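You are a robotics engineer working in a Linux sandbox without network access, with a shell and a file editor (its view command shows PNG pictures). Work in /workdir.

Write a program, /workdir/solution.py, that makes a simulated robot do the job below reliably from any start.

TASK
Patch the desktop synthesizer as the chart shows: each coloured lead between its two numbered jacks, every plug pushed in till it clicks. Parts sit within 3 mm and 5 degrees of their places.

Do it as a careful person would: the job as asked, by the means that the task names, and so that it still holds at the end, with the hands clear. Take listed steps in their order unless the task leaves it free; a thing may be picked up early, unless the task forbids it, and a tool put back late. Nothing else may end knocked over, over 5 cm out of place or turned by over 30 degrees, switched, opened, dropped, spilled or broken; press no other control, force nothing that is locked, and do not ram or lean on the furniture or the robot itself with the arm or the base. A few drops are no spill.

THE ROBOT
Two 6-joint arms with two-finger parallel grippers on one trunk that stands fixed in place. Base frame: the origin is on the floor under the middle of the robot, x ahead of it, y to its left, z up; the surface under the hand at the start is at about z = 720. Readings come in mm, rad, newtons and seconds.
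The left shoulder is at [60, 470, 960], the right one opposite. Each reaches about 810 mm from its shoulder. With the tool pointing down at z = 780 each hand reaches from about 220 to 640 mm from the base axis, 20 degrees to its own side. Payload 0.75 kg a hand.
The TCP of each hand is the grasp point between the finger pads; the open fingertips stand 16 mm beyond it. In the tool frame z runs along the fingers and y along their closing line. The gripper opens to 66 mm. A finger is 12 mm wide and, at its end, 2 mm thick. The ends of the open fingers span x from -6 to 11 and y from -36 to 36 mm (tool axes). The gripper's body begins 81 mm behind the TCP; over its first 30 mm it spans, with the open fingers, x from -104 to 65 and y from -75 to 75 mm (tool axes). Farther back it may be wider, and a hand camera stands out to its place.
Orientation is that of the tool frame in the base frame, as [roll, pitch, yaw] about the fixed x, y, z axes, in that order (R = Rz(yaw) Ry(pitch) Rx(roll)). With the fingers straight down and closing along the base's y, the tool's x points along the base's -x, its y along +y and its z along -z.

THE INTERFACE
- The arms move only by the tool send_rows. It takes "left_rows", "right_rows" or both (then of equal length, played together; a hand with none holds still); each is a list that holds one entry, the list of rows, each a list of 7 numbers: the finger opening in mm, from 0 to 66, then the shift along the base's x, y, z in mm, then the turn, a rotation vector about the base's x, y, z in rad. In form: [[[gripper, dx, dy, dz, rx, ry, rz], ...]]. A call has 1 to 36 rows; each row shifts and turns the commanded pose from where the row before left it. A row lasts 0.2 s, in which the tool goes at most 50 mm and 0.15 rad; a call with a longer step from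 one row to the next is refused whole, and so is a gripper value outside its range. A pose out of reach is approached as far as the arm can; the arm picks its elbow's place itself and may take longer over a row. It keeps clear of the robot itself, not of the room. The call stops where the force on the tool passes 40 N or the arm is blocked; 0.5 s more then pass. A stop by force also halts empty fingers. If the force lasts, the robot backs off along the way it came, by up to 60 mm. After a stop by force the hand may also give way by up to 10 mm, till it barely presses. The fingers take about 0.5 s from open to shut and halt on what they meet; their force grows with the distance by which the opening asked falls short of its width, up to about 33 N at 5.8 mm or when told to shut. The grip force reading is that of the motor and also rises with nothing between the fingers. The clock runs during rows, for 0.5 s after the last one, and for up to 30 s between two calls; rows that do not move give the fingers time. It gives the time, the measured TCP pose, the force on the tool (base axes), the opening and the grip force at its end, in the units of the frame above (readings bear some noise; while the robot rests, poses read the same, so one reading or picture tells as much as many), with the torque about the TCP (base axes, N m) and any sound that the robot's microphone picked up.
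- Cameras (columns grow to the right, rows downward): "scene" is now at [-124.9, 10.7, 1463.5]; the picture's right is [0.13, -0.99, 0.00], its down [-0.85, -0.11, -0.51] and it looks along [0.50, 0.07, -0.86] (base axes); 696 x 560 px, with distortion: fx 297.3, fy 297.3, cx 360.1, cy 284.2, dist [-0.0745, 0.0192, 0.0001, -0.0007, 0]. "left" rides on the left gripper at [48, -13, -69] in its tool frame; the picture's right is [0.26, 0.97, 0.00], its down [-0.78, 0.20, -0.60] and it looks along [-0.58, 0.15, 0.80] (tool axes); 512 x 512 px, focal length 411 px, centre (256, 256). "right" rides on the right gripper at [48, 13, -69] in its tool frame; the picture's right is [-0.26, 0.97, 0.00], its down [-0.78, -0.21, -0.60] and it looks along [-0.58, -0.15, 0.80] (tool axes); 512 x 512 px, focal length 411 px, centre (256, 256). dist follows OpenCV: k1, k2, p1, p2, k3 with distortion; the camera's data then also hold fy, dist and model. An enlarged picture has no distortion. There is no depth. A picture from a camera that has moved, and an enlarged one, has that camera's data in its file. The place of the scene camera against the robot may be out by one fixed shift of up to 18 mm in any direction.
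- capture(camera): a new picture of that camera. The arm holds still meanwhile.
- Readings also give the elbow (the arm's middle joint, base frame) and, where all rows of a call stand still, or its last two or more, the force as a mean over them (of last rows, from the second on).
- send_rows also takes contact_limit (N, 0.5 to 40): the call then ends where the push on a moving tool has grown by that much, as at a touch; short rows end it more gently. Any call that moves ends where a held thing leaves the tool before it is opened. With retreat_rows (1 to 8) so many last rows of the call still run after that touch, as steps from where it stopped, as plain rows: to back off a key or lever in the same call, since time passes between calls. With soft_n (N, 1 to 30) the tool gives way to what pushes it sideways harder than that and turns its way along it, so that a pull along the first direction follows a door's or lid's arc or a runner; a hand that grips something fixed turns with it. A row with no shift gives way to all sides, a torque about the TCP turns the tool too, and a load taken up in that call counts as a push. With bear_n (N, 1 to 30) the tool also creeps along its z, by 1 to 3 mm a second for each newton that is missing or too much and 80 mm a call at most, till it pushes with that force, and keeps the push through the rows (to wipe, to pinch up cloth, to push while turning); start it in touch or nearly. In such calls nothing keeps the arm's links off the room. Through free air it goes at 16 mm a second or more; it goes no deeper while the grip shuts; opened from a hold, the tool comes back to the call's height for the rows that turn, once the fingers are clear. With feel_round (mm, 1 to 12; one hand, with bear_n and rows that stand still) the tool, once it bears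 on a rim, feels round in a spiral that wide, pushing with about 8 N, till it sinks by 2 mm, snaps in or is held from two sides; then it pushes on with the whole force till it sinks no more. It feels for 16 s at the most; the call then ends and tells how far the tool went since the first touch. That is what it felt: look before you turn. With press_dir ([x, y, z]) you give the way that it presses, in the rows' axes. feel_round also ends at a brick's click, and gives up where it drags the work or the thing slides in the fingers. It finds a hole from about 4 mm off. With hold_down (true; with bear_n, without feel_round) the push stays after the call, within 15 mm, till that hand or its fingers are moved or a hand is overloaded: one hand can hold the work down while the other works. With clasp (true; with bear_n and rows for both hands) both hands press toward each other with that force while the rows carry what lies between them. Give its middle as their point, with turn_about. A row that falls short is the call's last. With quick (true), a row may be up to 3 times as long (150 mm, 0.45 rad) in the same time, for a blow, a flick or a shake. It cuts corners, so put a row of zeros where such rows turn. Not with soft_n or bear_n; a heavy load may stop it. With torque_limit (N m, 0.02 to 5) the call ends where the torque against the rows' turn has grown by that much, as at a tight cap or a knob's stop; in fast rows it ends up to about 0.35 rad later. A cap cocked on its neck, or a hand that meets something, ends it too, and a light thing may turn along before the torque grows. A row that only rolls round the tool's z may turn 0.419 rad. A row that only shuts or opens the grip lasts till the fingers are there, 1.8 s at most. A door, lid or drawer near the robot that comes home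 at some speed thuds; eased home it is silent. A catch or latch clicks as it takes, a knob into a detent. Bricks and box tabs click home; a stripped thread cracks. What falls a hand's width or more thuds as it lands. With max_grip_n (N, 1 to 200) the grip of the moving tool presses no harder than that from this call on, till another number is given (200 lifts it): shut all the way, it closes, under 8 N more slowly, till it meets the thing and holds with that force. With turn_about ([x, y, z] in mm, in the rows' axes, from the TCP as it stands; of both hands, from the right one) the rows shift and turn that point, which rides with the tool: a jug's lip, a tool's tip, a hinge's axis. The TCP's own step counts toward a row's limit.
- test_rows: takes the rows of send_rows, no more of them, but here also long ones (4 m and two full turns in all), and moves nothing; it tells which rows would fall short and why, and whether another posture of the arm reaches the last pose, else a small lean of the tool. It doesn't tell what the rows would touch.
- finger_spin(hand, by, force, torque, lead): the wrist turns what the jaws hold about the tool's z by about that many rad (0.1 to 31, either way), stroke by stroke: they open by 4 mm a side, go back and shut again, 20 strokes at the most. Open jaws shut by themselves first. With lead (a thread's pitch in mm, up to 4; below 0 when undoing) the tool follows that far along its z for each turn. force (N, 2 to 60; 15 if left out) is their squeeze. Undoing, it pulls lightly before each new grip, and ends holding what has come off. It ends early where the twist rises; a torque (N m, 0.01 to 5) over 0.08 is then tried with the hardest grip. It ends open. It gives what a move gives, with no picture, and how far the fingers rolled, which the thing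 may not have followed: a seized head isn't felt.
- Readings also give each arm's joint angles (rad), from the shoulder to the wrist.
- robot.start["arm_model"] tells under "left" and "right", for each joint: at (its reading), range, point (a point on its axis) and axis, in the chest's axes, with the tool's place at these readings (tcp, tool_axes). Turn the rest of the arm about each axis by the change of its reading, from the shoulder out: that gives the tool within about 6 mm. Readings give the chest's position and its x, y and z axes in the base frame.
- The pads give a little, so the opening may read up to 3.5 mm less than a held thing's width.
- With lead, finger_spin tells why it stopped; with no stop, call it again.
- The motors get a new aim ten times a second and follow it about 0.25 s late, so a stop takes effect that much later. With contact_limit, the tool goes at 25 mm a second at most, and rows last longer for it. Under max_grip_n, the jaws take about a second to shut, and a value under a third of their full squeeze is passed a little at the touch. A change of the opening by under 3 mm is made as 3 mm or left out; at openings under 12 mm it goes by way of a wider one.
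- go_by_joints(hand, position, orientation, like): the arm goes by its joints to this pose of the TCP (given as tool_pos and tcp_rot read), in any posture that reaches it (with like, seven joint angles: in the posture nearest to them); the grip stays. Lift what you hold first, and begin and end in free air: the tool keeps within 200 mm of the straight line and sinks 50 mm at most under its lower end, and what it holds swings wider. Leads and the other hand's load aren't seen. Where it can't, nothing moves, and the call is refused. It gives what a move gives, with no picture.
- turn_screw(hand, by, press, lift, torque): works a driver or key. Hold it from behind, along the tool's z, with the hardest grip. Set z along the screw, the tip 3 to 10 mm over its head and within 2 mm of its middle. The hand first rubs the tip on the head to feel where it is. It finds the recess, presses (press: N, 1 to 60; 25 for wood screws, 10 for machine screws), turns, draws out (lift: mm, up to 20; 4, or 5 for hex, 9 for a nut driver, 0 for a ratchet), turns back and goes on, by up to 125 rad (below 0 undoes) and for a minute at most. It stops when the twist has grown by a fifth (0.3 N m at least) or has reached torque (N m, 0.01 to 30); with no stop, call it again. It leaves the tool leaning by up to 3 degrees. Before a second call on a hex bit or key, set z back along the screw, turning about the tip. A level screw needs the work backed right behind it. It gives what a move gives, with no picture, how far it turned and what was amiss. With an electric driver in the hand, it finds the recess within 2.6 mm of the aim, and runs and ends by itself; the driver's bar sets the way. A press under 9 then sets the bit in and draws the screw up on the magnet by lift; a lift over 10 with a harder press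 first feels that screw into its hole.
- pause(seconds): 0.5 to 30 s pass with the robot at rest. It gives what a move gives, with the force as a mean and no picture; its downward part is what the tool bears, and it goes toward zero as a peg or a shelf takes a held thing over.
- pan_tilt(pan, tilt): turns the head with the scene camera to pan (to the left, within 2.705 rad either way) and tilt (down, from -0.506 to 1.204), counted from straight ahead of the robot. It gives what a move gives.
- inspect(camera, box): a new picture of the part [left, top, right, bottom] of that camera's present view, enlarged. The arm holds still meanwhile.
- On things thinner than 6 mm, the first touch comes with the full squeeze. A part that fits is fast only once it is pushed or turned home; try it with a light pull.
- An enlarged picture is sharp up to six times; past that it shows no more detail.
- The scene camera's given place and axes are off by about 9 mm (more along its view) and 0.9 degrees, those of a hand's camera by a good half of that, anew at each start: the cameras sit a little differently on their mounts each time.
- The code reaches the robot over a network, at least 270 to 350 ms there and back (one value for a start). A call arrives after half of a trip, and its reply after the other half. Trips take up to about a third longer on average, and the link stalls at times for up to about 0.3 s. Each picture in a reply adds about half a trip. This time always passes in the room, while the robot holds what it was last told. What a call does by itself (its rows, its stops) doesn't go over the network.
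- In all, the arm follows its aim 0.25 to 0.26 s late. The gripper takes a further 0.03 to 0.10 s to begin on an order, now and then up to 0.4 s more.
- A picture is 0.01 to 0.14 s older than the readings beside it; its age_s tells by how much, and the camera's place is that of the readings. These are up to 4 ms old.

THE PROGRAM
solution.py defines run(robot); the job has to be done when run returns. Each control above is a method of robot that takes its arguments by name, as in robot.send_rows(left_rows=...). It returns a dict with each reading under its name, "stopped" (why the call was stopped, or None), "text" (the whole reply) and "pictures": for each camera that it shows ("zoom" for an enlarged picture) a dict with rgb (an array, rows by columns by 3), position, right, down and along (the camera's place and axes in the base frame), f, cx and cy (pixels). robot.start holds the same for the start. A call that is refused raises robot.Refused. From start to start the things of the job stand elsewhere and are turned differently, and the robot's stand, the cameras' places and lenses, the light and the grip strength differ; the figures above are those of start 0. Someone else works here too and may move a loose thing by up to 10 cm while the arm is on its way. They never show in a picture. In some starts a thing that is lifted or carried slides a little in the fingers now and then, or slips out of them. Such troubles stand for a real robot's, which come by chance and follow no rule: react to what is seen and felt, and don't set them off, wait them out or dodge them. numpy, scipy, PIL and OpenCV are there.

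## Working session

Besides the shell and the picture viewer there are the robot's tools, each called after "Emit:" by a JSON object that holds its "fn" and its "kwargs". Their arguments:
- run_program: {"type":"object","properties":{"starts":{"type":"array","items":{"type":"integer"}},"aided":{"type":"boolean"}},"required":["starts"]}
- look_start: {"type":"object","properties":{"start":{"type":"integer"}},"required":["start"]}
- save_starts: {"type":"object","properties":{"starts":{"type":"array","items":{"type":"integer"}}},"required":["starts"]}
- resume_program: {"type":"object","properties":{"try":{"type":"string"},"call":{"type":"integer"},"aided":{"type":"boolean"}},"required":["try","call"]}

Start 0 reads:
time_s: 0.0
left_tool_pos: [339.4, 243.9, 1073.0]
left_tcp_rot: [3.135, -0.012, 3.14]
left_wrist_force: [0.0, 0.3, 0.1]
left_ft_torque: [0.0, 0.0, -0.02]
left_gripper_width: 66.0
left_gripper_force: 0.0
left_joint angles: [0.681, 0.01, 0.0, 1.517, 0.002, 1.63, 0.677]
left_elbow: [109.1, 431.0, 1259.1]
right_tool_pos: [271.5, -97.1, 1058.2]
right_tcp_rot: [-3.129, -0.009, -3.138]
right_wrist_force: [0.2, -0.1, 0.0]
right_ft_torque: [-0.05, 0.04, 0.01]
right_gripper_width: 66.0
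right_gripper_force: 0.0
right_joint angles: [1.054, 0.253, 0.0, 1.243, 0.002, 1.662, 1.049]
right_elbow: [125.1, -355.0, 1235.9]
chest position: [0.1, 0.1, 960.0]
chest axes: [[1.0, -0.0002, 0.0], [0.0002, 1.0, 0.0], [0.0, 0.0, 1.0]]
head pan, tilt: [0.129, 1.038]
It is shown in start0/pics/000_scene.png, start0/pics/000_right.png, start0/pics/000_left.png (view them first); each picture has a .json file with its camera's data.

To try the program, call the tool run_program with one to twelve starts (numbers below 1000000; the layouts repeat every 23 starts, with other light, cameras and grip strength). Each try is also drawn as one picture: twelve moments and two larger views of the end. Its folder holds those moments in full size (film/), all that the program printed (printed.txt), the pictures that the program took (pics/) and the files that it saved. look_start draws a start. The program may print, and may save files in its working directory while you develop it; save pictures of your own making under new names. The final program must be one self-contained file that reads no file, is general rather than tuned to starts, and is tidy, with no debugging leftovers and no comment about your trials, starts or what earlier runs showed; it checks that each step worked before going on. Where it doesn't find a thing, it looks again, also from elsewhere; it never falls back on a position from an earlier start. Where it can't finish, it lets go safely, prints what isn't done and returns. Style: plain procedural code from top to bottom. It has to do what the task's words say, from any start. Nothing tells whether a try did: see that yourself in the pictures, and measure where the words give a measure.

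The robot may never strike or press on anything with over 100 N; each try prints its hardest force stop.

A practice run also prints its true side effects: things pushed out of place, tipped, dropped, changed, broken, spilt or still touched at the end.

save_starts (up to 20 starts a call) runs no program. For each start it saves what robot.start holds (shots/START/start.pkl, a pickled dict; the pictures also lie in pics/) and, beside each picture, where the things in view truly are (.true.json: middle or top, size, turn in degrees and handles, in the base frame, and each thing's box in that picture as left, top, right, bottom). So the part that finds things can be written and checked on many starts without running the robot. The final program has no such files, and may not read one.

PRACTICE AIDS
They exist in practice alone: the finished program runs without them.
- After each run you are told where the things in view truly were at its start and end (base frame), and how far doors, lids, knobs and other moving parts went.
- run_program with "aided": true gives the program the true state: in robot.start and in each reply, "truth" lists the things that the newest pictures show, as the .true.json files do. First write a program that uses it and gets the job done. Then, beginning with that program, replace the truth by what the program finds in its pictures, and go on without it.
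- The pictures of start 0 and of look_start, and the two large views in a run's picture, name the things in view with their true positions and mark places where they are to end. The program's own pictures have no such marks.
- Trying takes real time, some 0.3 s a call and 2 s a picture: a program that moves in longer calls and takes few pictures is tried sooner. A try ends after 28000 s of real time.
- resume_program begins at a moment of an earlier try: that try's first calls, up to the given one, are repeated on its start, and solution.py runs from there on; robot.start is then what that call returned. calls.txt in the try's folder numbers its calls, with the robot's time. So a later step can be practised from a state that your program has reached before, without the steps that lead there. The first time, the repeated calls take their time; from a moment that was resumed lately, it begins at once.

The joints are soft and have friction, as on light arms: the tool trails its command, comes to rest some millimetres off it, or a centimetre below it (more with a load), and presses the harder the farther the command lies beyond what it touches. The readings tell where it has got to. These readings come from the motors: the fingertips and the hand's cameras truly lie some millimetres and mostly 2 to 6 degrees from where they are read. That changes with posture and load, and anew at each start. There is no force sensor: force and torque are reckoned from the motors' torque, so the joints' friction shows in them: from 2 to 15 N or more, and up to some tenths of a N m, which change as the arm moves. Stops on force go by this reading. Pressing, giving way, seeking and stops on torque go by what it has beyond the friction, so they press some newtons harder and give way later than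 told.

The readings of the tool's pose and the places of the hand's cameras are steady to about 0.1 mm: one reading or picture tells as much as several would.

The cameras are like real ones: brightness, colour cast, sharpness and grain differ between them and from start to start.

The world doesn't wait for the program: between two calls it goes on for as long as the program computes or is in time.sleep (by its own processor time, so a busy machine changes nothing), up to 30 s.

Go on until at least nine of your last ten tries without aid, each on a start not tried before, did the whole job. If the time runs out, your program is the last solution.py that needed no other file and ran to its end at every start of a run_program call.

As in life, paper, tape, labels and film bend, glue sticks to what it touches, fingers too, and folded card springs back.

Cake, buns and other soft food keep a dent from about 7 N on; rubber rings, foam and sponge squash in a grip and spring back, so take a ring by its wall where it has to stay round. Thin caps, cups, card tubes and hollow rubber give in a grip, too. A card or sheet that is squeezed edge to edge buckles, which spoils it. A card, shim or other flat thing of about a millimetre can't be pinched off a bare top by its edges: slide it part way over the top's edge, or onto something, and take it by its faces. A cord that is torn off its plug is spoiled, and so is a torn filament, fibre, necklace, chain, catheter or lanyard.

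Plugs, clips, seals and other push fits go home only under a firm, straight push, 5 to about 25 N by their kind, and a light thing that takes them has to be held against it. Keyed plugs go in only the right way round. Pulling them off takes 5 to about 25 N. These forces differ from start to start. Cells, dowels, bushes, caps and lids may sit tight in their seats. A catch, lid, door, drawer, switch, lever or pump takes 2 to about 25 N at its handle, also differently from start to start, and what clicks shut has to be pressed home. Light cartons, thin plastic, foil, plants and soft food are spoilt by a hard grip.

```bash
cd /workdir; ls -laR . | head -60; cat start0/pics/*.json; nproc; free -g; python3 -c "import cv2, scipy, numpy, sys; print(cv2.__version__, scipy.__version__, numpy.__version__, sys.version)"
```

```text
.:
total 16
drwxr-xr-x  4 agent agent 4096 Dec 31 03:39 .
drwxr-xr-x 22 root  root  4096 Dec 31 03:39 ..
drwxr-xr-x  2 agent agent 4096 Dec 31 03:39 pics
drwxr-xr-x  3 agent agent 4096 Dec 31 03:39 start0

./pics:
total 8
drwxr-xr-x 2 agent agent 4096 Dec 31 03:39 .
drwxr-xr-x 4 agent agent 4096 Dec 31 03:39 ..

./start0:
total 12
drwxr-xr-x 3 agent agent 4096 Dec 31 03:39 .
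drwxr-xr-x 4 agent agent 4096 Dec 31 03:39 ..
drwxr-xr-x 2 agent agent 4096 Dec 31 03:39 pics

./start0/pics:
total 1408
drwxr-xr-x 2 agent agent   4096 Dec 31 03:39 .
drwxr-xr-x 3 agent agent   4096 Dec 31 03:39 ..
-rw-r--r-- 1 agent agent    193 Jan  1  1970 000_left.json
-rw-r--r-- 1 agent agent 375867 Jan  1  1970 000_left.png
-rw-r--r-- 1 agent agent    196 Jan  1  1970 000_right.json
-rw-r--r-- 1 agent agent 387261 Jan  1  1970 000_right.png
-rw-r--r-- 1 agent agent    273 Jan  1  1970 000_scene.json
-rw-r--r-- 1 agent agent 651350 Jan  1  1970 000_scene.png
{"position": [291.3, 230.3, 1142.3], "right": [-0.2548, 0.967, 0.0092], "down": [0.7836, 0.2009, 0.5878], "along": [0.5665, 0.157, -0.809], "f": 410.8, "cx": 256.0, "cy": 256.0, "age_s": 0.054}{"position": [224.3, -83.5, 1128.2], "right": [0.251, 0.9678, -0.0161], "down": [0.7821, -0.1931, 0.5924], "along": [0.5703, -0.1613, -0.8054], "f": 410.8, "cx": 256.0, "cy": 256.0, "age_s": 0.05}{"position": [-124.9, 10.7, 1463.5], "right": [0.1287, -0.9917, 0.0], "down": [-0.8549, -0.111, -0.5068], "along": [0.5026, 0.0652, -0.862], "f": 297.3, "cx": 360.1, "cy": 284.2, "fy": 297.3, "dist": [-0.0745, 0.0192, 0.0001, -0.0007, 0], "model": "radial", "age_s": 0.048}2
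               total        used        free      shared  buff/cache   available
Mem:               3           0           3           0           0           3
Swap:              0           0           0
4.12.0 1.16.1 2.3.5 3.13.15 (main, Aug  5 2026, 12:25:43) [GCC 15.3.0]
```

View /workdir/start0/pics/000_scene.png

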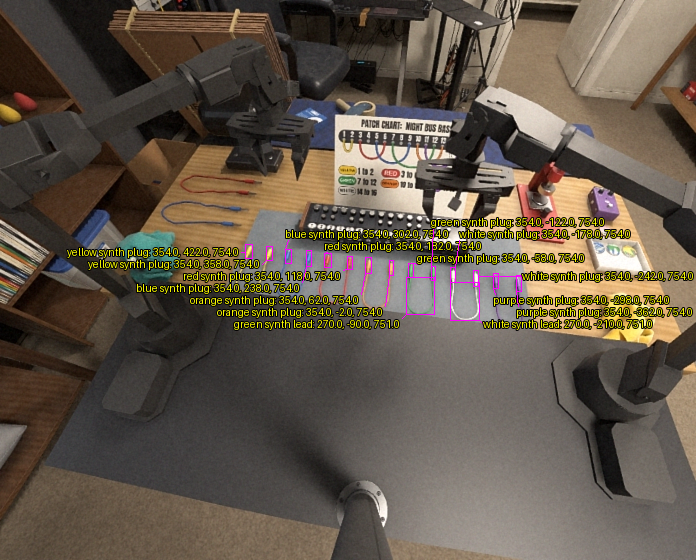

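View /workdir/start0/pics/000_right.png

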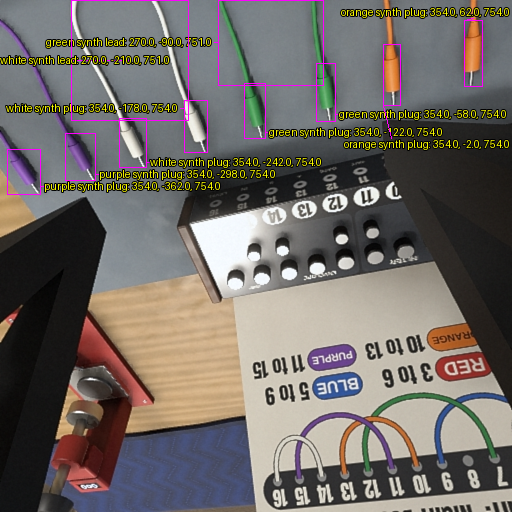

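View /workdir/start0/pics/000_left.png

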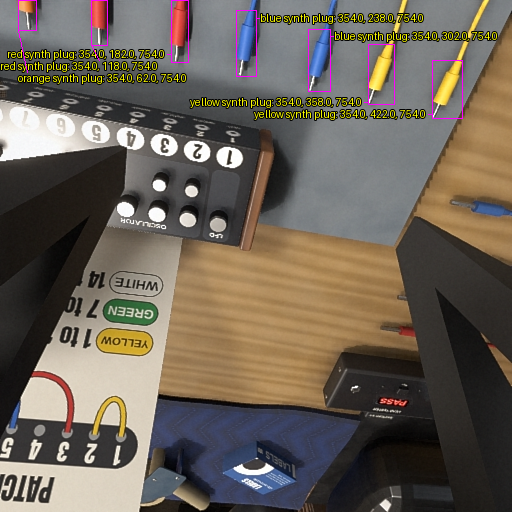

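Emit:
{"fn": "save_starts", "kwargs": {"starts": [0,1,2,3,4,5,6,7,8,9,10,11,12,13,14,15,16,17,18,19]}}

```text
shots/0: start.pkl, pics/000_scene.true.json, pics/000_right.true.json, pics/000_left.true.json
shots/1: start.pkl, pics/000_scene.true.json, pics/000_right.true.json, pics/000_left.true.json
shots/2: start.pkl, pics/000_scene.true.json, pics/000_right.true.json, pics/000_left.true.json
shots/3: start.pkl, pics/000_scene.true.json, pics/000_right.true.json, pics/000_left.true.json
shots/4: start.pkl, pics/000_scene.true.json, pics/000_right.true.json, pics/000_left.true.json
shots/5: start.pkl, pics/000_scene.true.json, pics/000_right.true.json, pics/000_left.true.json
shots/6: start.pkl, pics/000_scene.true.json, pics/000_right.true.json, pics/000_left.true.json
shots/7: start.pkl, pics/000_scene.true.json, pics/000_right.true.json, pics/000_left.true.json
shots/8: start.pkl, pics/000_scene.true.json, pics/000_right.true.json, pics/000_left.true.json
shots/9: start.pkl, pics/000_scene.true.json, pics/000_right.true.json, pics/000_left.true.json
shots/10: start.pkl, pics/000_scene.true.json, pics/000_right.true.json, pics/000_left.true.json
shots/11: start.pkl, pics/000_scene.true.json, pics/000_right.true.json, pics/000_left.true.json
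shots/12: start.pkl, pics/000_scene.true.json, pics/000_right.true.json, pics/000_left.true.json
shots/13: start.pkl, pics/000_scene.true.json, pics/000_right.true.json, pics/000_left.true.json
shots/14: start.pkl, pics/000_scene.true.json, pics/000_right.true.json, pics/000_left.true.json
shots/15: start.pkl, pics/000_scene.true.json, pics/000_right.true.json, pics/000_left.true.json
shots/16: start.pkl, pics/000_scene.true.json, pics/000_right.true.json, pics/000_left.true.json
shots/17: start.pkl, pics/000_scene.true.json, pics/000_right.true.json, pics/000_left.true.json
shots/18: start.pkl, pics/000_scene.true.json, pics/000_right.true.json, pics/000_left.true.json
shots/19: start.pkl, pics/000_scene.true.json, pics/000_right.true.json, pics/000_left.true.json
```

Emit:
{"fn": "look_start", "kwargs": {"start": 1}}

```text
time_s: 0.0
left_tool_pos: [340.7, 242.6, 1061.5]
left_tcp_rot: [3.131, -0.01, 3.14]
left_wrist_force: [0.5, -0.4, 0.6]
left_ft_torque: [0.03, 0.03, 0.01]
left_gripper_width: 66.0
left_gripper_force: 0.0
left_joint angles: [0.682, 0.016, 0.0, 1.548, -0.002, 1.593, 0.679]
left_elbow: [110.0, 430.0, 1259.0]
right_tool_pos: [328.0, -129.4, 1057.2]
right_tcp_rot: [-3.131, -0.01, -3.137]
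right_wrist_force: [0.6, -0.5, -0.5]
right_ft_torque: [-0.04, 0.0, 0.01]
right_gripper_width: 66.0
right_gripper_force: 0.0
right_joint angles: [0.902, 0.269, 0.0, 1.223, 0.003, 1.663, 0.897]
right_elbow: [145.0, -362.0, 1233.0]
chest position: [0.0, 0.1, 959.9]
chest axes: [[1.0, -0.0002, 0.0], [0.0002, 1.0, 0.0], [0.0, 0.0, 1.0]]
head pan, tilt: [0.065, 0.812]
pictures: runs/002_start1/pics/000_scene.png, runs/002_start1/pics/000_right.png, runs/002_start1/pics/000_left.png
```

Emit:
{"fn": "save_starts", "kwargs": {"starts": [20,21,22,23,24,25]}}

```text
shots/20: start.pkl, pics/000_scene.true.json, pics/000_right.true.json, pics/000_left.true.json
shots/21: start.pkl, pics/000_scene.true.json, pics/000_right.true.json, pics/000_left.true.json
shots/22: start.pkl, pics/000_scene.true.json, pics/000_right.true.json, pics/000_left.true.json
shots/23: start.pkl, pics/000_scene.true.json, pics/000_right.true.json, pics/000_left.true.json
shots/24: start.pkl, pics/000_scene.true.json, pics/000_right.true.json, pics/000_left.true.json
shots/25: start.pkl, pics/000_scene.true.json, pics/000_right.true.json, pics/000_left.true.json
```

```bash
cd /workdir; ls shots/0 shots/0/pics; cat shots/0/pics/000_scene.true.json; python3 -c "
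import pickle
d=pickle.load(open('shots/0/start.pkl','rb'))
for k,v in d.items():
    if k=='pictures':
        for c,p in v.items(): print(c,{a:(b if a!='rgb' else b.shape) for a,b in p.items()})
    else: print(k,':',v)
"
```

```text
shots/0:
pics
start.pkl

shots/0/pics:
000_left.json
000_left.png
000_left.true.json
000_right.json
000_right.png
000_right.true.json
000_scene.json
000_scene.png
000_scene.true.json
{"time_s": 0.0, "things": [{"name": "yellow synth plug", "centre": [354.0, 422.0, 754.0], "size": [12.0, 12.0, 50.0], "yaw": -90.0, "tilt": 90, "foot_top_z": [748.0, 760.0], "box": [245, 244, 252, 258]}, {"name": "yellow synth plug", "centre": [354.0, 358.0, 754.0], "size": [12.0, 12.0, 50.0], "yaw": -90.0, "tilt": 90, "foot_top_z": [748.0, 760.0], "box": [266, 246, 272, 260]}, {"name": "red synth plug", "centre": [354.0, 182.0, 754.0], "size": [12.0, 12.0, 50.0], "yaw": -90.0, "tilt": 90, "foot_top_z": [748.0, 760.0], "box": [324, 253, 331, 267]}, {"name": "red synth plug", "centre": [354.0, 118.0, 754.0], "size": [12.0, 12.0, 50.0], "yaw": -90.0, "tilt": 90, "foot_top_z": [748.0, 760.0], "box": [347, 256, 352, 269]}, {"name": "blue synth plug", "centre": [354.0, 302.0, 754.0], "size": [12.0, 12.0, 50.0], "yaw": -90.0, "tilt": 90, "foot_top_z": [748.0, 760.0], "box": [285, 249, 291, 263]}, {"name": "blue synth plug", "centre": [354.0, 238.0, 754.0], "size": [12.0, 12.0, 50.0], "yaw": -90.0, "tilt": 90, "foot_top_z": [748.0, 760.0], "box": [306, 250, 311, 266]}, {"name": "green synth plug", "centre": [354.0, -58.0, 754.0], "size": [12.0, 12.0, 50.0], "yaw": -90.0, "tilt": 90, "foot_top_z": [748.0, 760.0], "box": [408, 263, 413, 277]}, {"name": "green synth plug", "centre": [354.0, -122.0, 754.0], "size": [12.0, 12.0, 50.0], "yaw": -90.0, "tilt": 90, "foot_top_z":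 [748.0, 760.0], "box": [431, 266, 435, 280]}, {"name": "orange synth plug", "centre": [354.0, 62.0, 754.0], "size": [12.0, 12.0, 50.0], "yaw": -90.0, "tilt": 90, "foot_top_z": [748.0, 760.0], "box": [365, 257, 371, 273]}, {"name": "orange synth plug", "centre": [354.0, -2.0, 754.0], "size": [12.0, 12.0, 50.0], "yaw": -90.0, "tilt": 90, "foot_top_z": [748.0, 760.0], "box": [389, 260, 393, 275]}, {"name": "purple synth plug", "centre": [354.0, -298.0, 754.0], "size": [12.0, 12.0, 50.0], "yaw": -90.0, "tilt": 90, "foot_top_z": [748.0, 760.0], "box": [493, 273, 498, 288]}, {"name": "purple synth plug", "centre": [354.0, -362.0, 754.0], "size": [12.0, 12.0, 50.0], "yaw": -90.0, "tilt": 90, "foot_top_z": [748.0, 760.0], "box": [516, 275, 521, 291]}, {"name": "white synth plug", "centre": [354.0, -178.0, 754.0], "size": [12.0, 12.0, 50.0], "yaw": -90.0, "tilt": 90, "foot_top_z": [748.0, 760.0], "box": [450, 267, 455, 282]}, {"name": "white synth plug", "centre": [354.0, -242.0, 754.0], "size": [12.0, 12.0, 50.0], "yaw": -90.0, "tilt": 90, "foot_top_z": [748.0, 760.0], "box": [473, 270, 478, 286]}, {"name": "green synth lead", "centre": [270.0, -90.0, 751.0], "corners": [[331.0, -122.0, 754.0], [331.0, -58.0, 754.0], [230.0, -66.0, 750.0], [234.0, -115.0, 750.0]], "top_z": 754.0, "box": [406, 277, 434, 314]}, {"name": "white synth lead", "centre": [270.0, -210.0, 751.0], "corners": [[331.0, -242.0, 754.0], [331.0, -178.0, 754.0], [230.0, -186.0, 750.0], [234.0, -235.0, 750.0]], "top_z": 754.0, "box": [450, 282, 479, 320]}]}stopped : None
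text : time_s: 0.0
left_tool_pos: [339.4, 243.9, 1073.0]
left_tcp_rot: [3.135, -0.012, 3.14]
left_wrist_force: [0.0, 0.3, 0.1]
left_ft_torque: [0.0, 0.0, -0.02]
left_gripper_width: 66.0
left_gripper_force: 0.0
left_joint angles: [0.681, 0.01, 0.0, 1.517, 0.002, 1.63, 0.677]
left_elbow: [109.1, 431.0, 1259.1]
right_tool_pos: [271.5, -97.1, 1058.2]
right_tcp_rot: [-3.129, -0.009, -3.138]
right_wrist_force: [0.2, -0.1, 0.0]
right_ft_torque: [-0.05, 0.04, 0.01]
right_gripper_width: 66.0
right_gripper_force: 0.0
right_joint angles: [1.054, 0.253, 0.0, 1.243, 0.002, 1.662, 1.049]
right_elbow: [125.1, -355.0, 1235.9]
chest position: [0.1, 0.1, 960.0]
chest axes: [[1.0, -0.0002, 0.0], [0.0002, 1.0, 0.0], [0.0, 0.0, 1.0]]
head pan, tilt: [0.129, 1.038]
time_s : 0.0
left_tool_pos : [339.4, 243.9, 1073.0]
left_tcp_rot : [3.135, -0.012, 3.14]
left_wrist_force : [0.0, 0.3, 0.1]
left_ft_torque : [0.0, 0.0, -0.02]
left_gripper_width : 66.0
left_gripper_force : 0.0
left_joint angles : [0.681, 0.01, 0.0, 1.517, 0.002, 1.63, 0.677]
left_elbow : [109.1, 431.0, 1259.1]
right_tool_pos : [271.5, -97.1, 1058.2]
right_tcp_rot : [-3.129, -0.009, -3.138]
right_wrist_force : [0.2, -0.1, 0.0]
right_ft_torque : [-0.05, 0.04, 0.01]
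right_gripper_width : 66.0
right_gripper_force : 0.0
right_joint angles : [1.054, 0.253, 0.0, 1.243, 0.002, 1.662, 1.049]
right_elbow : [125.1, -355.0, 1235.9]
chest position : [0.1, 0.1, 960.0]
chest axes : [[1.0, -0.0002, 0.0], [0.0002, 1.0, 0.0], [0.0, 0.0, 1.0]]
head pan, tilt : [0.129, 1.038]
scene {'position': array([-124.9,   10.7, 1463.5]), 'right': array([ 0.1287, -0.9917,  0.    ]), 'down': array([-0.8549, -0.111 , -0.5068]), 'along': array([ 0.5026,  0.0652, -0.862 ]), 'f': 297.3, 'cx': 360.1, 'cy': 284.2, 'fy': 297.3, 'dist': array([-0.0745,  0.0192,  0.0001, -0.0007,  0.    ]), 'model': 'radial', 'age_s': 0.048, 'rgb': (560, 696, 3)}
right {'position': array([ 224.3,  -83.5, 1128.2]), 'right': array([ 0.251 ,  0.9678, -0.0161]), 'down': array([ 0.7821, -0.1931,  0.5924]), 'along': array([ 0.5703, -0.1613, -0.8054]), 'f': 410.8, 'cx': 256.0, 'cy': 256.0, 'age_s': 0.05, 'rgb': (512, 512, 3)}
left {'position': array([ 291.3,  230.3, 1142.3]), 'right': array([-0.2548,  0.967 ,  0.0092]), 'down': array([0.7836, 0.2009, 0.5878]), 'along': array([ 0.5665,  0.157 , -0.809 ]), 'f': 410.8, 'cx': 256.0, 'cy': 256.0, 'age_s': 0.054, 'rgb': (512, 512, 3)}
arm_model : {'left': {'at': [0.67998, 0.01047, 0.0, 1.51617, 0.00209, 1.62996, 0.67684], 'range': [[-3.05433, 3.05433], [-1.81514, 1.22173], [0.0, 0.0], [0.03491, 3.10669], [-3.05433, 3.05433], [-1.8326, 2.19911], [-3.05433, 3.05433]], 'point': [[60.0, 470.0, -48.0], [60.0, 470.0, 0.0], [60.0, 470.0, 0.0], [108.8, 430.6, 299.4], [264.1, 304.9, 308.2], [341.8, 242.1, 312.6], [340.4, 242.9, 207.8]], 'axis': [[0.0, 0.0, -1.0], [0.6288, 0.7776, 0.0], [0.0, 0.0, 0.0], [0.6288, 0.7776, 0.0], [-0.7768, 0.6282, -0.044], [0.6289, 0.7775, -0.0021], [0.0131, -0.0079, 0.9999]], 'slides': [False, False, False, False, False, False, False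], 'tcp': [339.3, 243.7, 112.8], 'tool_axes': [[-0.9999, 0.0024, 0.0123], [0.0025, 1.0, 0.0078], [-0.0123, 0.0079, -0.9999]]}, 'right': {'at': [1.054, 0.25272, 0.0, 1.24302, 0.00175, 1.66138, 1.04947], 'range': [[-3.05433, 3.05433], [-1.81514, 1.22173], [0.0, 0.0], [0.03491, 3.10669], [-3.05433, 3.05433], [-1.8326, 2.19911], [-3.05433, 3.05433]], 'point': [[60.0, -470.0, -48.1], [60.0, -470.0, 0.0], [60.0, -470.0, 0.0], [125.6, -354.7, 275.6], [224.1, -181.3, 290.6], [273.4, -94.6, 298.1], [272.4, -95.9, 193.3]], 'axis': [[0.0, 0.0, 1.0], [-0.8694, 0.4941, 0.0], [0.0, 0.0, 0.0], [-0.8694, 0.4941, 0.0], [0.4927, 0.867, 0.0749], [-0.8695, 0.494, 0.0018], [-0.0092, -0.0126, -0.9999]], 'slides': [False, False, False, False, False, False, False], 'tcp': [271.6, -97.1, 98.3], 'tool_axes': [[-1.0, -0.0039, 0.0085], [-0.004, 0.9999, -0.0126], [-0.0085, -0.0126, -0.9999]]}}
```

View /workdir/runs/002_start1/pics/000_scene.png

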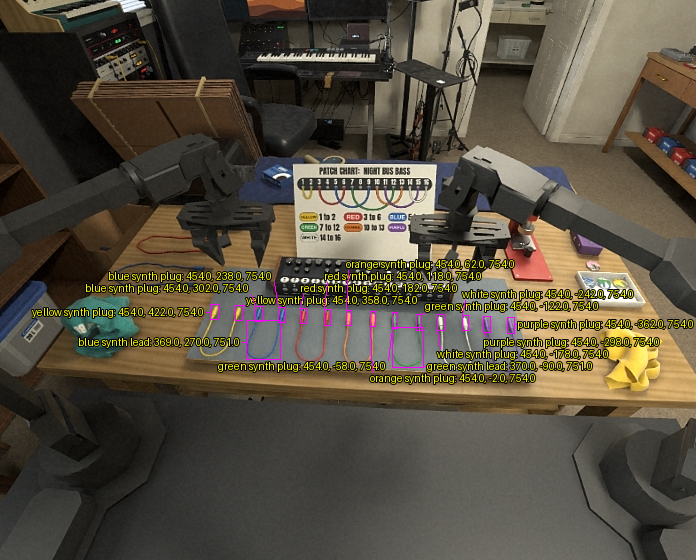

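```bash
cd /workdir; python3 -c "
import json,pickle
for s in range(26):
    names={}
    for c in ['scene','left','right']:
        t=json.load(open(f'shots/{s}/pics/000_{c}.true.json'))
        for th in t['things']:
            names[(th['name'],tuple(th['centre']))]=th
    d=pickle.load(open(f'shots/{s}/start.pkl','rb'))
    print(s, d['left_tool_pos'], d['right_tool_pos'], d['head pan, tilt'], d['scene']['position'] if 'scene' in d else d['pictures']['scene']['position'], d['chest position'])
    print('   ', [(k[0].split()[0],k[1],v.get('yaw')) for k,v in sorted(names.items(), key=lambda kv:-kv[0][1][1]) if 'lead' not in k[0]])
"
python3 - <<'E'
import cv2, numpy as np
for k in range(3):
    ims=[cv2.imread(f'/workdir/shots/{s}/pics/000_scene.png') for s in range(k*9,min(26,k*9+9))]
    while len(ims)<9: ims.append(np.zeros_like(ims[0]))
    ims=[cv2.resize(i,(696,560)) for i in ims]
    cv2.imwrite(f'/workdir/pics/m{k}.png',np.vstack([np.hstack(ims[i*3:i*3+3]) for i in range(3)]))
E
```

```text
0 [339.4, 243.9, 1073.0] [271.5, -97.1, 1058.2] [0.129, 1.038] [-124.9   10.7 1463.5] [0.1, 0.1, 960.0]
    [('yellow', (354.0, 422.0, 754.0), -90.0), ('yellow', (354.0, 358.0, 754.0), -90.0), ('blue', (354.0, 302.0, 754.0), -90.0), ('blue', (354.0, 238.0, 754.0), -90.0), ('red', (354.0, 182.0, 754.0), -90.0), ('red', (354.0, 118.0, 754.0), -90.0), ('orange', (354.0, 62.0, 754.0), -90.0), ('orange', (354.0, -2.0, 754.0), -90.0), ('green', (354.0, -58.0, 754.0), -90.0), ('green', (354.0, -122.0, 754.0), -90.0), ('white', (354.0, -178.0, 754.0), -90.0), ('white', (354.0, -242.0, 754.0), -90.0), ('purple', (354.0, -298.0, 754.0), -90.0), ('purple', (354.0, -362.0, 754.0), -90.0)]
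1 [340.7, 242.6, 1061.5] [328.0, -129.4, 1057.2] [0.065, 0.812] [-105.9    6.6 1484.6] [0.0, 0.1, 959.9]
    [('yellow', (454.0, 422.0, 754.0), -90.0), ('yellow', (454.0, 358.0, 754.0), -90.0), ('blue', (454.0, 302.0, 754.0), -90.0), ('blue', (454.0, 238.0, 754.0), -90.0), ('red', (454.0, 182.0, 754.0), -90.0), ('red', (454.0, 118.0, 754.0), -90.0), ('orange', (454.0, 62.0, 754.0), -90.0), ('orange', (454.0, -2.0, 754.0), -90.0), ('green', (454.0, -58.0, 754.0), -90.0), ('green', (454.0, -122.0, 754.0), -90.0), ('white', (454.0, -178.0, 754.0), -90.0), ('white', (454.0, -242.0, 754.0), -90.0), ('purple', (454.0, -298.0, 754.0), -90.0), ('purple', (454.0, -362.0, 754.0), -90.0)]
2 [327.4, 132.1, 1012.5] [295.1, -194.5, 1106.5] [0.068, 1.051] [-125.6    5.5 1462.6] [0.0, -0.1, 959.9]
    [('yellow', (354.0, 322.0, 754.0), -90.0), ('yellow', (354.0, 258.0, 754.0), -90.0), ('blue', (354.0, 202.0, 754.0), -90.0), ('blue', (354.0, 138.0, 754.0), -90.0), ('red', (354.0, 82.0, 754.0), -90.0), ('red', (354.0, 18.0, 754.0), -90.0), ('orange', (354.0, -38.0, 754.0), -90.0), ('orange', (354.0, -102.0, 754.0), -90.0), ('green', (354.0, -158.0, 754.0), -90.0), ('green', (354.0, -222.0, 754.0), -90.0), ('white', (354.0, -278.0, 754.0), -90.0), ('white', (354.0, -342.0, 754.0), -90.0), ('purple', (354.0, -398.0, 754.0), -90.0), ('purple', (354.0, -462.0, 754.0), -90.0)]
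3 [346.3, 65.5, 1006.0] [359.0, -212.3, 1043.8] [-0.159, 0.923] [-115.4  -14.7 1473.7] [0.1, -0.0, 959.9]
    [('yellow', (404.0, 272.0, 754.0), -90.0), ('yellow', (404.0, 208.0, 754.0), -90.0), ('blue', (404.0, 152.0, 754.0), -90.0), ('blue', (404.0, 88.0, 754.0), -90.0), ('red', (404.0, 32.0, 754.0), -90.0), ('red', (404.0, -32.0, 754.0), -90.0), ('orange', (404.0, -88.0, 754.0), -90.0), ('orange', (404.0, -152.0, 754.0), -90.0), ('green', (404.0, -208.0, 754.0), -90.0), ('green', (404.0, -272.0, 754.0), -90.0), ('white', (404.0, -328.0, 754.0), -90.0), ('white', (404.0, -392.0, 754.0), -90.0), ('purple', (404.0, -448.0, 754.0), -90.0), ('purple', (404.0, -512.0, 754.0), -90.0)]
4 [341.5, 241.3, 1085.0] [335.9, -105.7, 982.3] [-0.056, 0.881] [-111.1   -5.4 1477.7] [0.1, -0.1, 959.9]
    [('yellow', (354.0, 422.0, 754.0), -90.0), ('yellow', (354.0, 358.0, 754.0), -90.0), ('blue', (354.0, 302.0, 754.0), -90.0), ('blue', (354.0, 238.0, 754.0), -90.0), ('red', (354.0, 182.0, 754.0), -90.0), ('red', (354.0, 118.0, 754.0), -90.0), ('orange', (354.0, 62.0, 754.0), -90.0), ('orange', (354.0, -2.0, 754.0), -90.0), ('green', (354.0, -58.0, 754.0), -90.0), ('green', (354.0, -122.0, 754.0), -90.0), ('white', (354.0, -178.0, 754.0), -90.0), ('white', (354.0, -242.0, 754.0), -90.0), ('purple', (354.0, -298.0, 754.0), -90.0), ('purple', (354.0, -362.0, 754.0), -90.0)]
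5 [350.6, 22.4, 980.6] [350.9, -226.5, 1055.2] [-0.038, 0.723] [ -99.9   -4.2 1493.9] [-0.0, -0.1, 960.0]
    [('yellow', (354.0, 272.0, 754.0), -90.0), ('yellow', (354.0, 208.0, 754.0), -90.0), ('blue', (354.0, 152.0, 754.0), -90.0), ('blue', (354.0, 88.0, 754.0), -90.0), ('red', (354.0, 32.0, 754.0), -90.0), ('red', (354.0, -32.0, 754.0), -90.0), ('orange', (354.0, -88.0, 754.0), -90.0), ('orange', (354.0, -152.0, 754.0), -90.0), ('green', (354.0, -208.0, 754.0), -90.0), ('green', (354.0, -272.0, 754.0), -90.0), ('white', (354.0, -328.0, 754.0), -90.0), ('white', (354.0, -392.0, 754.0), -90.0), ('purple', (354.0, -448.0, 754.0), -90.0), ('purple', (354.0, -512.0, 754.0), -90.0)]
6 [266.4, 112.1, 1062.5] [321.5, -145.3, 1052.3] [-0.089, 0.848] [-108.8   -8.9 1480.9] [0.0, -0.1, 960.0]
    [('yellow', (354.0, 372.0, 754.0), -90.0), ('yellow', (354.0, 308.0, 754.0), -90.0), ('blue', (354.0, 252.0, 754.0), -90.0), ('blue', (354.0, 188.0, 754.0), -90.0), ('red', (354.0, 132.0, 754.0), -90.0), ('red', (354.0, 68.0, 754.0), -90.0), ('orange', (354.0, 12.0, 754.0), -90.0), ('orange', (354.0, -52.0, 754.0), -90.0), ('green', (354.0, -108.0, 754.0), -90.0), ('green', (354.0, -172.0, 754.0), -90.0), ('white', (354.0, -228.0, 754.0), -90.0), ('white', (354.0, -292.0, 754.0), -90.0), ('purple', (354.0, -348.0, 754.0), -90.0), ('purple', (354.0, -412.0, 754.0), -90.0)]
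7 [288.2, 2.9, 1041.7] [409.4, -381.0, 1070.4] [-0.34, 0.855] [-114.5  -32.8 1480.3] [0.1, -0.0, 960.0]
    [('yellow', (354.0, 222.0, 754.0), -90.0), ('yellow', (354.0, 158.0, 754.0), -90.0), ('blue', (354.0, 102.0, 754.0), -90.0), ('blue', (354.0, 38.0, 754.0), -90.0), ('red', (354.0, -18.0, 754.0), -90.0), ('red', (354.0, -82.0, 754.0), -90.0), ('orange', (354.0, -138.0, 754.0), -90.0), ('orange', (354.0, -202.0, 754.0), -90.0), ('green', (354.0, -258.0, 754.0), -90.0), ('green', (354.0, -322.0, 754.0), -90.0), ('white', (354.0, -378.0, 754.0), -90.0), ('white', (354.0, -442.0, 754.0), -90.0), ('purple', (354.0, -498.0, 754.0), -90.0), ('purple', (354.0, -562.0, 754.0), -90.0)]
8 [302.5, 183.0, 1076.2] [328.8, -126.3, 982.3] [-0.147, 0.672] [ -98.1  -16.  1499.3] [-0.1, -0.0, 960.0]
    [('yellow', (454.0, 422.0, 754.0), -90.0), ('yellow', (454.0, 358.0, 754.0), -90.0), ('blue', (454.0, 302.0, 754.0), -90.0), ('blue', (454.0, 238.0, 754.0), -90.0), ('red', (454.0, 182.0, 754.0), -90.0), ('red', (454.0, 118.0, 754.0), -90.0), ('orange', (454.0, 62.0, 754.0), -90.0), ('orange', (454.0, -2.0, 754.0), -90.0), ('green', (454.0, -58.0, 754.0), -90.0), ('green', (454.0, -122.0, 754.0), -90.0), ('white', (454.0, -178.0, 754.0), -90.0), ('white', (454.0, -242.0, 754.0), -90.0), ('purple', (454.0, -298.0, 754.0), -90.0), ('purple', (454.0, -362.0, 754.0), -90.0)]
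9 [268.6, 105.7, 1077.2] [317.8, -152.7, 1065.4] [-0.211, 0.819] [-108.4  -21.  1483.9] [0.2, -0.1, 960.0]
    [('yellow', (454.0, 322.0, 754.0), -90.0), ('yellow', (454.0, 258.0, 754.0), -90.0), ('blue', (454.0, 202.0, 754.0), -90.0), ('blue', (454.0, 138.0, 754.0), -90.0), ('red', (454.0, 82.0, 754.0), -90.0), ('red', (454.0, 18.0, 754.0), -90.0), ('orange', (454.0, -38.0, 754.0), -90.0), ('orange', (454.0, -102.0, 754.0), -90.0), ('green', (454.0, -158.0, 754.0), -90.0), ('green', (454.0, -222.0, 754.0), -90.0), ('white', (454.0, -278.0, 754.0), -90.0), ('white', (454.0, -342.0, 754.0), -90.0), ('purple', (454.0, -398.0, 754.0), -90.0), ('purple', (454.0, -462.0, 754.0), -90.0)]
10 [341.0, 88.7, 981.6] [363.9, -324.6, 1078.5] [-0.134, 0.993] [-120.9  -11.6 1467.5] [-0.1, 0.1, 960.2]
    [('yellow', (354.0, 272.0, 754.0), -90.0), ('yellow', (354.0, 208.0, 754.0), -90.0), ('blue', (354.0, 152.0, 754.0), -90.0), ('blue', (354.0, 88.0, 754.0), -90.0), ('red', (354.0, 32.0, 754.0), -90.0), ('red', (354.0, -32.0, 754.0), -90.0), ('orange', (354.0, -88.0, 754.0), -90.0), ('orange', (354.0, -152.0, 754.0), -90.0), ('green', (354.0, -208.0, 754.0), -90.0), ('green', (354.0, -272.0, 754.0), -90.0), ('white', (354.0, -328.0, 754.0), -90.0), ('white', (354.0, -392.0, 754.0), -90.0), ('purple', (354.0, -448.0, 754.0), -90.0), ('purple', (354.0, -512.0, 754.0), -90.0)]
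11 [338.2, 100.4, 1043.5] [370.5, -191.6, 1013.3] [0.044, 1.018] [-122.4    3.8 1465.4] [-0.2, -0.1, 959.8]
    [('yellow', (454.0, 322.0, 754.0), -90.0), ('yellow', (454.0, 258.0, 754.0), -90.0), ('blue', (454.0, 202.0, 754.0), -90.0), ('blue', (454.0, 138.0, 754.0), -90.0), ('red', (454.0, 82.0, 754.0), -90.0), ('red', (454.0, 18.0, 754.0), -90.0), ('orange', (454.0, -38.0, 754.0), -90.0), ('orange', (454.0, -102.0, 754.0), -90.0), ('green', (454.0, -158.0, 754.0), -90.0), ('green', (454.0, -222.0, 754.0), -90.0), ('white', (454.0, -278.0, 754.0), -90.0), ('white', (454.0, -342.0, 754.0), -90.0), ('purple', (454.0, -398.0, 754.0), -90.0), ('purple', (454.0, -462.0, 754.0), -90.0)]
12 [380.5, 275.9, 1019.7] [338.4, -96.2, 982.1] [0.042, 0.946] [-116.1    3.8 1471.7] [0.0, 0.1, 960.1]
    [('yellow', (354.0, 422.0, 754.0), -90.0), ('yellow', (354.0, 358.0, 754.0), -90.0), ('blue', (354.0, 302.0, 754.0), -90.0), ('blue', (354.0, 238.0, 754.0), -90.0), ('red', (354.0, 182.0, 754.0), -90.0), ('red', (354.0, 118.0, 754.0), -90.0), ('orange', (354.0, 62.0, 754.0), -90.0), ('orange', (354.0, -2.0, 754.0), -90.0), ('green', (354.0, -58.0, 754.0), -90.0), ('green', (354.0, -122.0, 754.0), -90.0), ('white', (354.0, -178.0, 754.0), -90.0), ('white', (354.0, -242.0, 754.0), -90.0), ('purple', (354.0, -298.0, 754.0), -90.0), ('purple', (354.0, -362.0, 754.0), -90.0)]
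13 [351.6, 9.8, 1004.4] [418.5, -415.7, 1019.3] [-0.112, 0.85] [-109.1  -11.  1480.7] [0.1, -0.1, 959.9]
    [('yellow', (454.0, 222.0, 754.0), -90.0), ('yellow', (454.0, 158.0, 754.0), -90.0), ('blue', (454.0, 102.0, 754.0), -90.0), ('blue', (454.0, 38.0, 754.0), -90.0), ('red', (454.0, -18.0, 754.0), -90.0), ('red', (454.0, -82.0, 754.0), -90.0), ('orange', (454.0, -138.0, 754.0), -90.0), ('orange', (454.0, -202.0, 754.0), -90.0), ('green', (454.0, -258.0, 754.0), -90.0), ('green', (454.0, -322.0, 754.0), -90.0), ('white', (454.0, -378.0, 754.0), -90.0), ('white', (454.0, -442.0, 754.0), -90.0), ('purple', (454.0, -498.0, 754.0), -90.0), ('purple', (454.0, -562.0, 754.0), -90.0)]
14 [358.9, 212.0, 1019.4] [331.1, -121.3, 1040.3] [-0.051, 1.04] [-124.4   -4.1 1463.5] [-0.0, 0.0, 960.0]
    [('yellow', (404.0, 422.0, 754.0), -90.0), ('yellow', (404.0, 358.0, 754.0), -90.0), ('blue', (404.0, 302.0, 754.0), -90.0), ('blue', (404.0, 238.0, 754.0), -90.0), ('red', (404.0, 182.0, 754.0), -90.0), ('red', (404.0, 118.0, 754.0), -90.0), ('orange', (404.0, 62.0, 754.0), -90.0), ('orange', (404.0, -2.0, 754.0), -90.0), ('green', (404.0, -58.0, 754.0), -90.0), ('green', (404.0, -122.0, 754.0), -90.0), ('white', (404.0, -178.0, 754.0), -90.0), ('white', (404.0, -242.0, 754.0), -90.0), ('purple', (404.0, -298.0, 754.0), -90.0), ('purple', (404.0, -362.0, 754.0), -90.0)]
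15 [324.6, 138.1, 1009.5] [337.7, -101.3, 1048.0] [0.159, 0.771] [-104.3   16.5 1488.7] [0.1, 0.1, 960.0]
    [('yellow', (404.0, 372.0, 754.0), -90.0), ('yellow', (404.0, 308.0, 754.0), -90.0), ('blue', (404.0, 252.0, 754.0), -90.0), ('blue', (404.0, 188.0, 754.0), -90.0), ('red', (404.0, 132.0, 754.0), -90.0), ('red', (404.0, 68.0, 754.0), -90.0), ('orange', (404.0, 12.0, 754.0), -90.0), ('orange', (404.0, -52.0, 754.0), -90.0), ('green', (404.0, -108.0, 754.0), -90.0), ('green', (404.0, -172.0, 754.0), -90.0), ('white', (404.0, -228.0, 754.0), -90.0), ('white', (404.0, -292.0, 754.0), -90.0), ('purple', (404.0, -348.0, 754.0), -90.0), ('purple', (404.0, -412.0, 754.0), -90.0)]
16 [332.6, 118.2, 1014.2] [315.6, -158.4, 1048.1] [-0.154, 1.002] [-121.9  -13.1 1466.7] [-0.2, -0.0, 959.9]
    [('yellow', (404.0, 322.0, 754.0), -90.0), ('yellow', (404.0, 258.0, 754.0), -90.0), ('blue', (404.0, 202.0, 754.0), -90.0), ('blue', (404.0, 138.0, 754.0), -90.0), ('red', (404.0, 82.0, 754.0), -90.0), ('red', (404.0, 18.0, 754.0), -90.0), ('orange', (404.0, -38.0, 754.0), -90.0), ('orange', (404.0, -102.0, 754.0), -90.0), ('green', (404.0, -158.0, 754.0), -90.0), ('green', (404.0, -222.0, 754.0), -90.0), ('white', (404.0, -278.0, 754.0), -90.0), ('white', (404.0, -342.0, 754.0), -90.0), ('purple', (404.0, -398.0, 754.0), -90.0), ('purple', (404.0, -462.0, 754.0), -90.0)]
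17 [342.9, 78.4, 982.0] [413.5, -271.4, 1010.3] [-0.192, 0.86] [-111.1  -18.6 1479.7] [0.0, 0.1, 960.0]
    [('yellow', (404.0, 322.0, 754.0), -90.0), ('yellow', (404.0, 258.0, 754.0), -90.0), ('blue', (404.0, 202.0, 754.0), -90.0), ('blue', (404.0, 138.0, 754.0), -90.0), ('red', (404.0, 82.0, 754.0), -90.0), ('red', (404.0, 18.0, 754.0), -90.0), ('orange', (404.0, -38.0, 754.0), -90.0), ('orange', (404.0, -102.0, 754.0), -90.0), ('green', (404.0, -158.0, 754.0), -90.0), ('green', (404.0, -222.0, 754.0), -90.0), ('white', (404.0, -278.0, 754.0), -90.0), ('white', (404.0, -342.0, 754.0), -90.0), ('purple', (404.0, -398.0, 754.0), -90.0), ('purple', (404.0, -462.0, 754.0), -90.0)]
18 [288.0, 3.9, 1041.9] [351.5, -310.1, 1069.9] [-0.182, 0.791] [-105.9  -18.5 1486.7] [0.1, -0.1, 960.1]
    [('yellow', (354.0, 222.0, 754.0), -90.0), ('yellow', (354.0, 158.0, 754.0), -90.0), ('blue', (354.0, 102.0, 754.0), -90.0), ('blue', (354.0, 38.0, 754.0), -90.0), ('red', (354.0, -18.0, 754.0), -90.0), ('red', (354.0, -82.0, 754.0), -90.0), ('orange', (354.0, -138.0, 754.0), -90.0), ('orange', (354.0, -202.0, 754.0), -90.0), ('green', (354.0, -258.0, 754.0), -90.0), ('green', (354.0, -322.0, 754.0), -90.0), ('white', (354.0, -378.0, 754.0), -90.0), ('white', (354.0, -442.0, 754.0), -90.0), ('purple', (354.0, -498.0, 754.0), -90.0), ('purple', (354.0, -562.0, 754.0), -90.0)]
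19 [347.5, 59.7, 1032.0] [324.2, -263.7, 1068.1] [-0.169, 0.84] [-109.2  -16.7 1481.7] [0.1, -0.1, 960.0]
    [('yellow', (454.0, 222.0, 754.0), -90.0), ('yellow', (454.0, 158.0, 754.0), -90.0), ('blue', (454.0, 102.0, 754.0), -90.0), ('blue', (454.0, 38.0, 754.0), -90.0), ('red', (454.0, -18.0, 754.0), -90.0), ('red', (454.0, -82.0, 754.0), -90.0), ('orange', (454.0, -138.0, 754.0), -90.0), ('orange', (454.0, -202.0, 754.0), -90.0), ('green', (454.0, -258.0, 754.0), -90.0), ('green', (454.0, -322.0, 754.0), -90.0), ('white', (454.0, -378.0, 754.0), -90.0), ('white', (454.0, -442.0, 754.0), -90.0), ('purple', (454.0, -498.0, 754.0), -90.0), ('purple', (454.0, -562.0, 754.0), -90.0)]
20 [325.0, 138.1, 1059.9] [272.2, -94.9, 1058.0] [-0.002, 0.942] [-1.157e+02 -1.000e-01  1.472e+03] [-0.0, -0.0, 960.1]
    [('yellow', (454.0, 372.0, 754.0), -90.0), ('yellow', (454.0, 308.0, 754.0), -90.0), ('blue', (454.0, 252.0, 754.0), -90.0), ('blue', (454.0, 188.0, 754.0), -90.0), ('red', (454.0, 132.0, 754.0), -90.0), ('red', (454.0, 68.0, 754.0), -90.0), ('orange', (454.0, 12.0, 754.0), -90.0), ('orange', (454.0, -52.0, 754.0), -90.0), ('green', (454.0, -108.0, 754.0), -90.0), ('green', (454.0, -172.0, 754.0), -90.0), ('white', (454.0, -228.0, 754.0), -90.0), ('white', (454.0, -292.0, 754.0), -90.0), ('purple', (454.0, -348.0, 754.0), -90.0), ('purple', (454.0, -412.0, 754.0), -90.0)]
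21 [346.7, 63.9, 1017.7] [337.0, -247.3, 1108.8] [-0.236, 0.901] [-115.   -22.1 1475.9] [-0.0, -0.1, 960.1]
    [('yellow', (354.0, 272.0, 754.0), -90.0), ('yellow', (354.0, 208.0, 754.0), -90.0), ('blue', (354.0, 152.0, 754.0), -90.0), ('blue', (354.0, 88.0, 754.0), -90.0), ('red', (354.0, 32.0, 754.0), -90.0), ('red', (354.0, -32.0, 754.0), -90.0), ('orange', (354.0, -88.0, 754.0), -90.0), ('orange', (354.0, -152.0, 754.0), -90.0), ('green', (354.0, -208.0, 754.0), -90.0), ('green', (354.0, -272.0, 754.0), -90.0), ('white', (354.0, -328.0, 754.0), -90.0), ('white', (354.0, -392.0, 754.0), -90.0), ('purple', (354.0, -448.0, 754.0), -90.0), ('purple', (354.0, -512.0, 754.0), -90.0)]
22 [335.5, 108.4, 982.5] [310.1, -168.8, 1063.3] [-0.044, 0.691] [ -98.2   -4.8 1497.2] [-0.1, -0.1, 960.0]
    [('yellow', (354.0, 322.0, 754.0), -90.0), ('yellow', (354.0, 258.0, 754.0), -90.0), ('blue', (354.0, 202.0, 754.0), -90.0), ('blue', (354.0, 138.0, 754.0), -90.0), ('red', (354.0, 82.0, 754.0), -90.0), ('red', (354.0, 18.0, 754.0), -90.0), ('orange', (354.0, -38.0, 754.0), -90.0), ('orange', (354.0, -102.0, 754.0), -90.0), ('green', (354.0, -158.0, 754.0), -90.0), ('green', (354.0, -222.0, 754.0), -90.0), ('white', (354.0, -278.0, 754.0), -90.0), ('white', (354.0, -342.0, 754.0), -90.0), ('purple', (354.0, -398.0, 754.0), -90.0), ('purple', (354.0, -462.0, 754.0), -90.0)]
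23 [302.5, 182.8, 1090.9] [346.5, -62.0, 1022.7] [0.03, 0.841] [-107.9    2.9 1481.6] [-0.0, -0.0, 959.9]
    [('yellow', (354.0, 422.0, 754.0), -90.0), ('yellow', (354.0, 358.0, 754.0), -90.0), ('blue', (354.0, 302.0, 754.0), -90.0), ('blue', (354.0, 238.0, 754.0), -90.0), ('red', (354.0, 182.0, 754.0), -90.0), ('red', (354.0, 118.0, 754.0), -90.0), ('orange', (354.0, 62.0, 754.0), -90.0), ('desktop', (475.0, 30.0, 781.0), -90.0), ('orange', (354.0, -2.0, 754.0), -90.0), ('green', (354.0, -58.0, 754.0), -90.0), ('green', (354.0, -122.0, 754.0), -90.0), ('white', (354.0, -178.0, 754.0), -90.0), ('white', (354.0, -242.0, 754.0), -90.0), ('purple', (354.0, -298.0, 754.0), -90.0), ('purple', (354.0, -362.0, 754.0), -90.0)]
24 [319.5, 151.0, 1044.2] [279.1, -71.6, 1058.4] [0.024, 0.801] [-105.     2.5 1485.7] [0.2, 0.1, 960.1]
    [('yellow', (454.0, 422.0, 754.0), -90.0), ('yellow', (454.0, 358.0, 754.0), -90.0), ('blue', (454.0, 302.0, 754.0), -90.0), ('blue', (454.0, 238.0, 754.0), -90.0), ('red', (454.0, 182.0, 754.0), -90.0), ('red', (454.0, 118.0, 754.0), -90.0), ('orange', (454.0, 62.0, 754.0), -90.0), ('orange', (454.0, -2.0, 754.0), -90.0), ('green', (454.0, -58.0, 754.0), -90.0), ('green', (454.0, -122.0, 754.0), -90.0), ('white', (454.0, -178.0, 754.0), -90.0), ('white', (454.0, -242.0, 754.0), -90.0), ('purple', (454.0, -298.0, 754.0), -90.0), ('purple', (454.0, -362.0, 754.0), -90.0)]
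25 [333.7, 114.5, 1051.1] [308.4, -172.8, 1106.5] [-0.131, 1.087] [-129.3  -10.2 1459.7] [0.0, -0.0, 959.9]
    [('yellow', (354.0, 322.0, 754.0), -90.0), ('yellow', (354.0, 258.0, 754.0), -90.0), ('blue', (354.0, 202.0, 754.0), -90.0), ('blue', (354.0, 138.0, 754.0), -90.0), ('red', (354.0, 82.0, 754.0), -90.0), ('red', (354.0, 18.0, 754.0), -90.0), ('orange', (354.0, -38.0, 754.0), -90.0), ('orange', (354.0, -102.0, 754.0), -90.0), ('green', (354.0, -158.0, 754.0), -90.0), ('green', (354.0, -222.0, 754.0), -90.0), ('white', (354.0, -278.0, 754.0), -90.0), ('white', (354.0, -342.0, 754.0), -90.0), ('purple', (354.0, -398.0, 754.0), -90.0), ('purple', (354.0, -462.0, 754.0), -90.0)]
```

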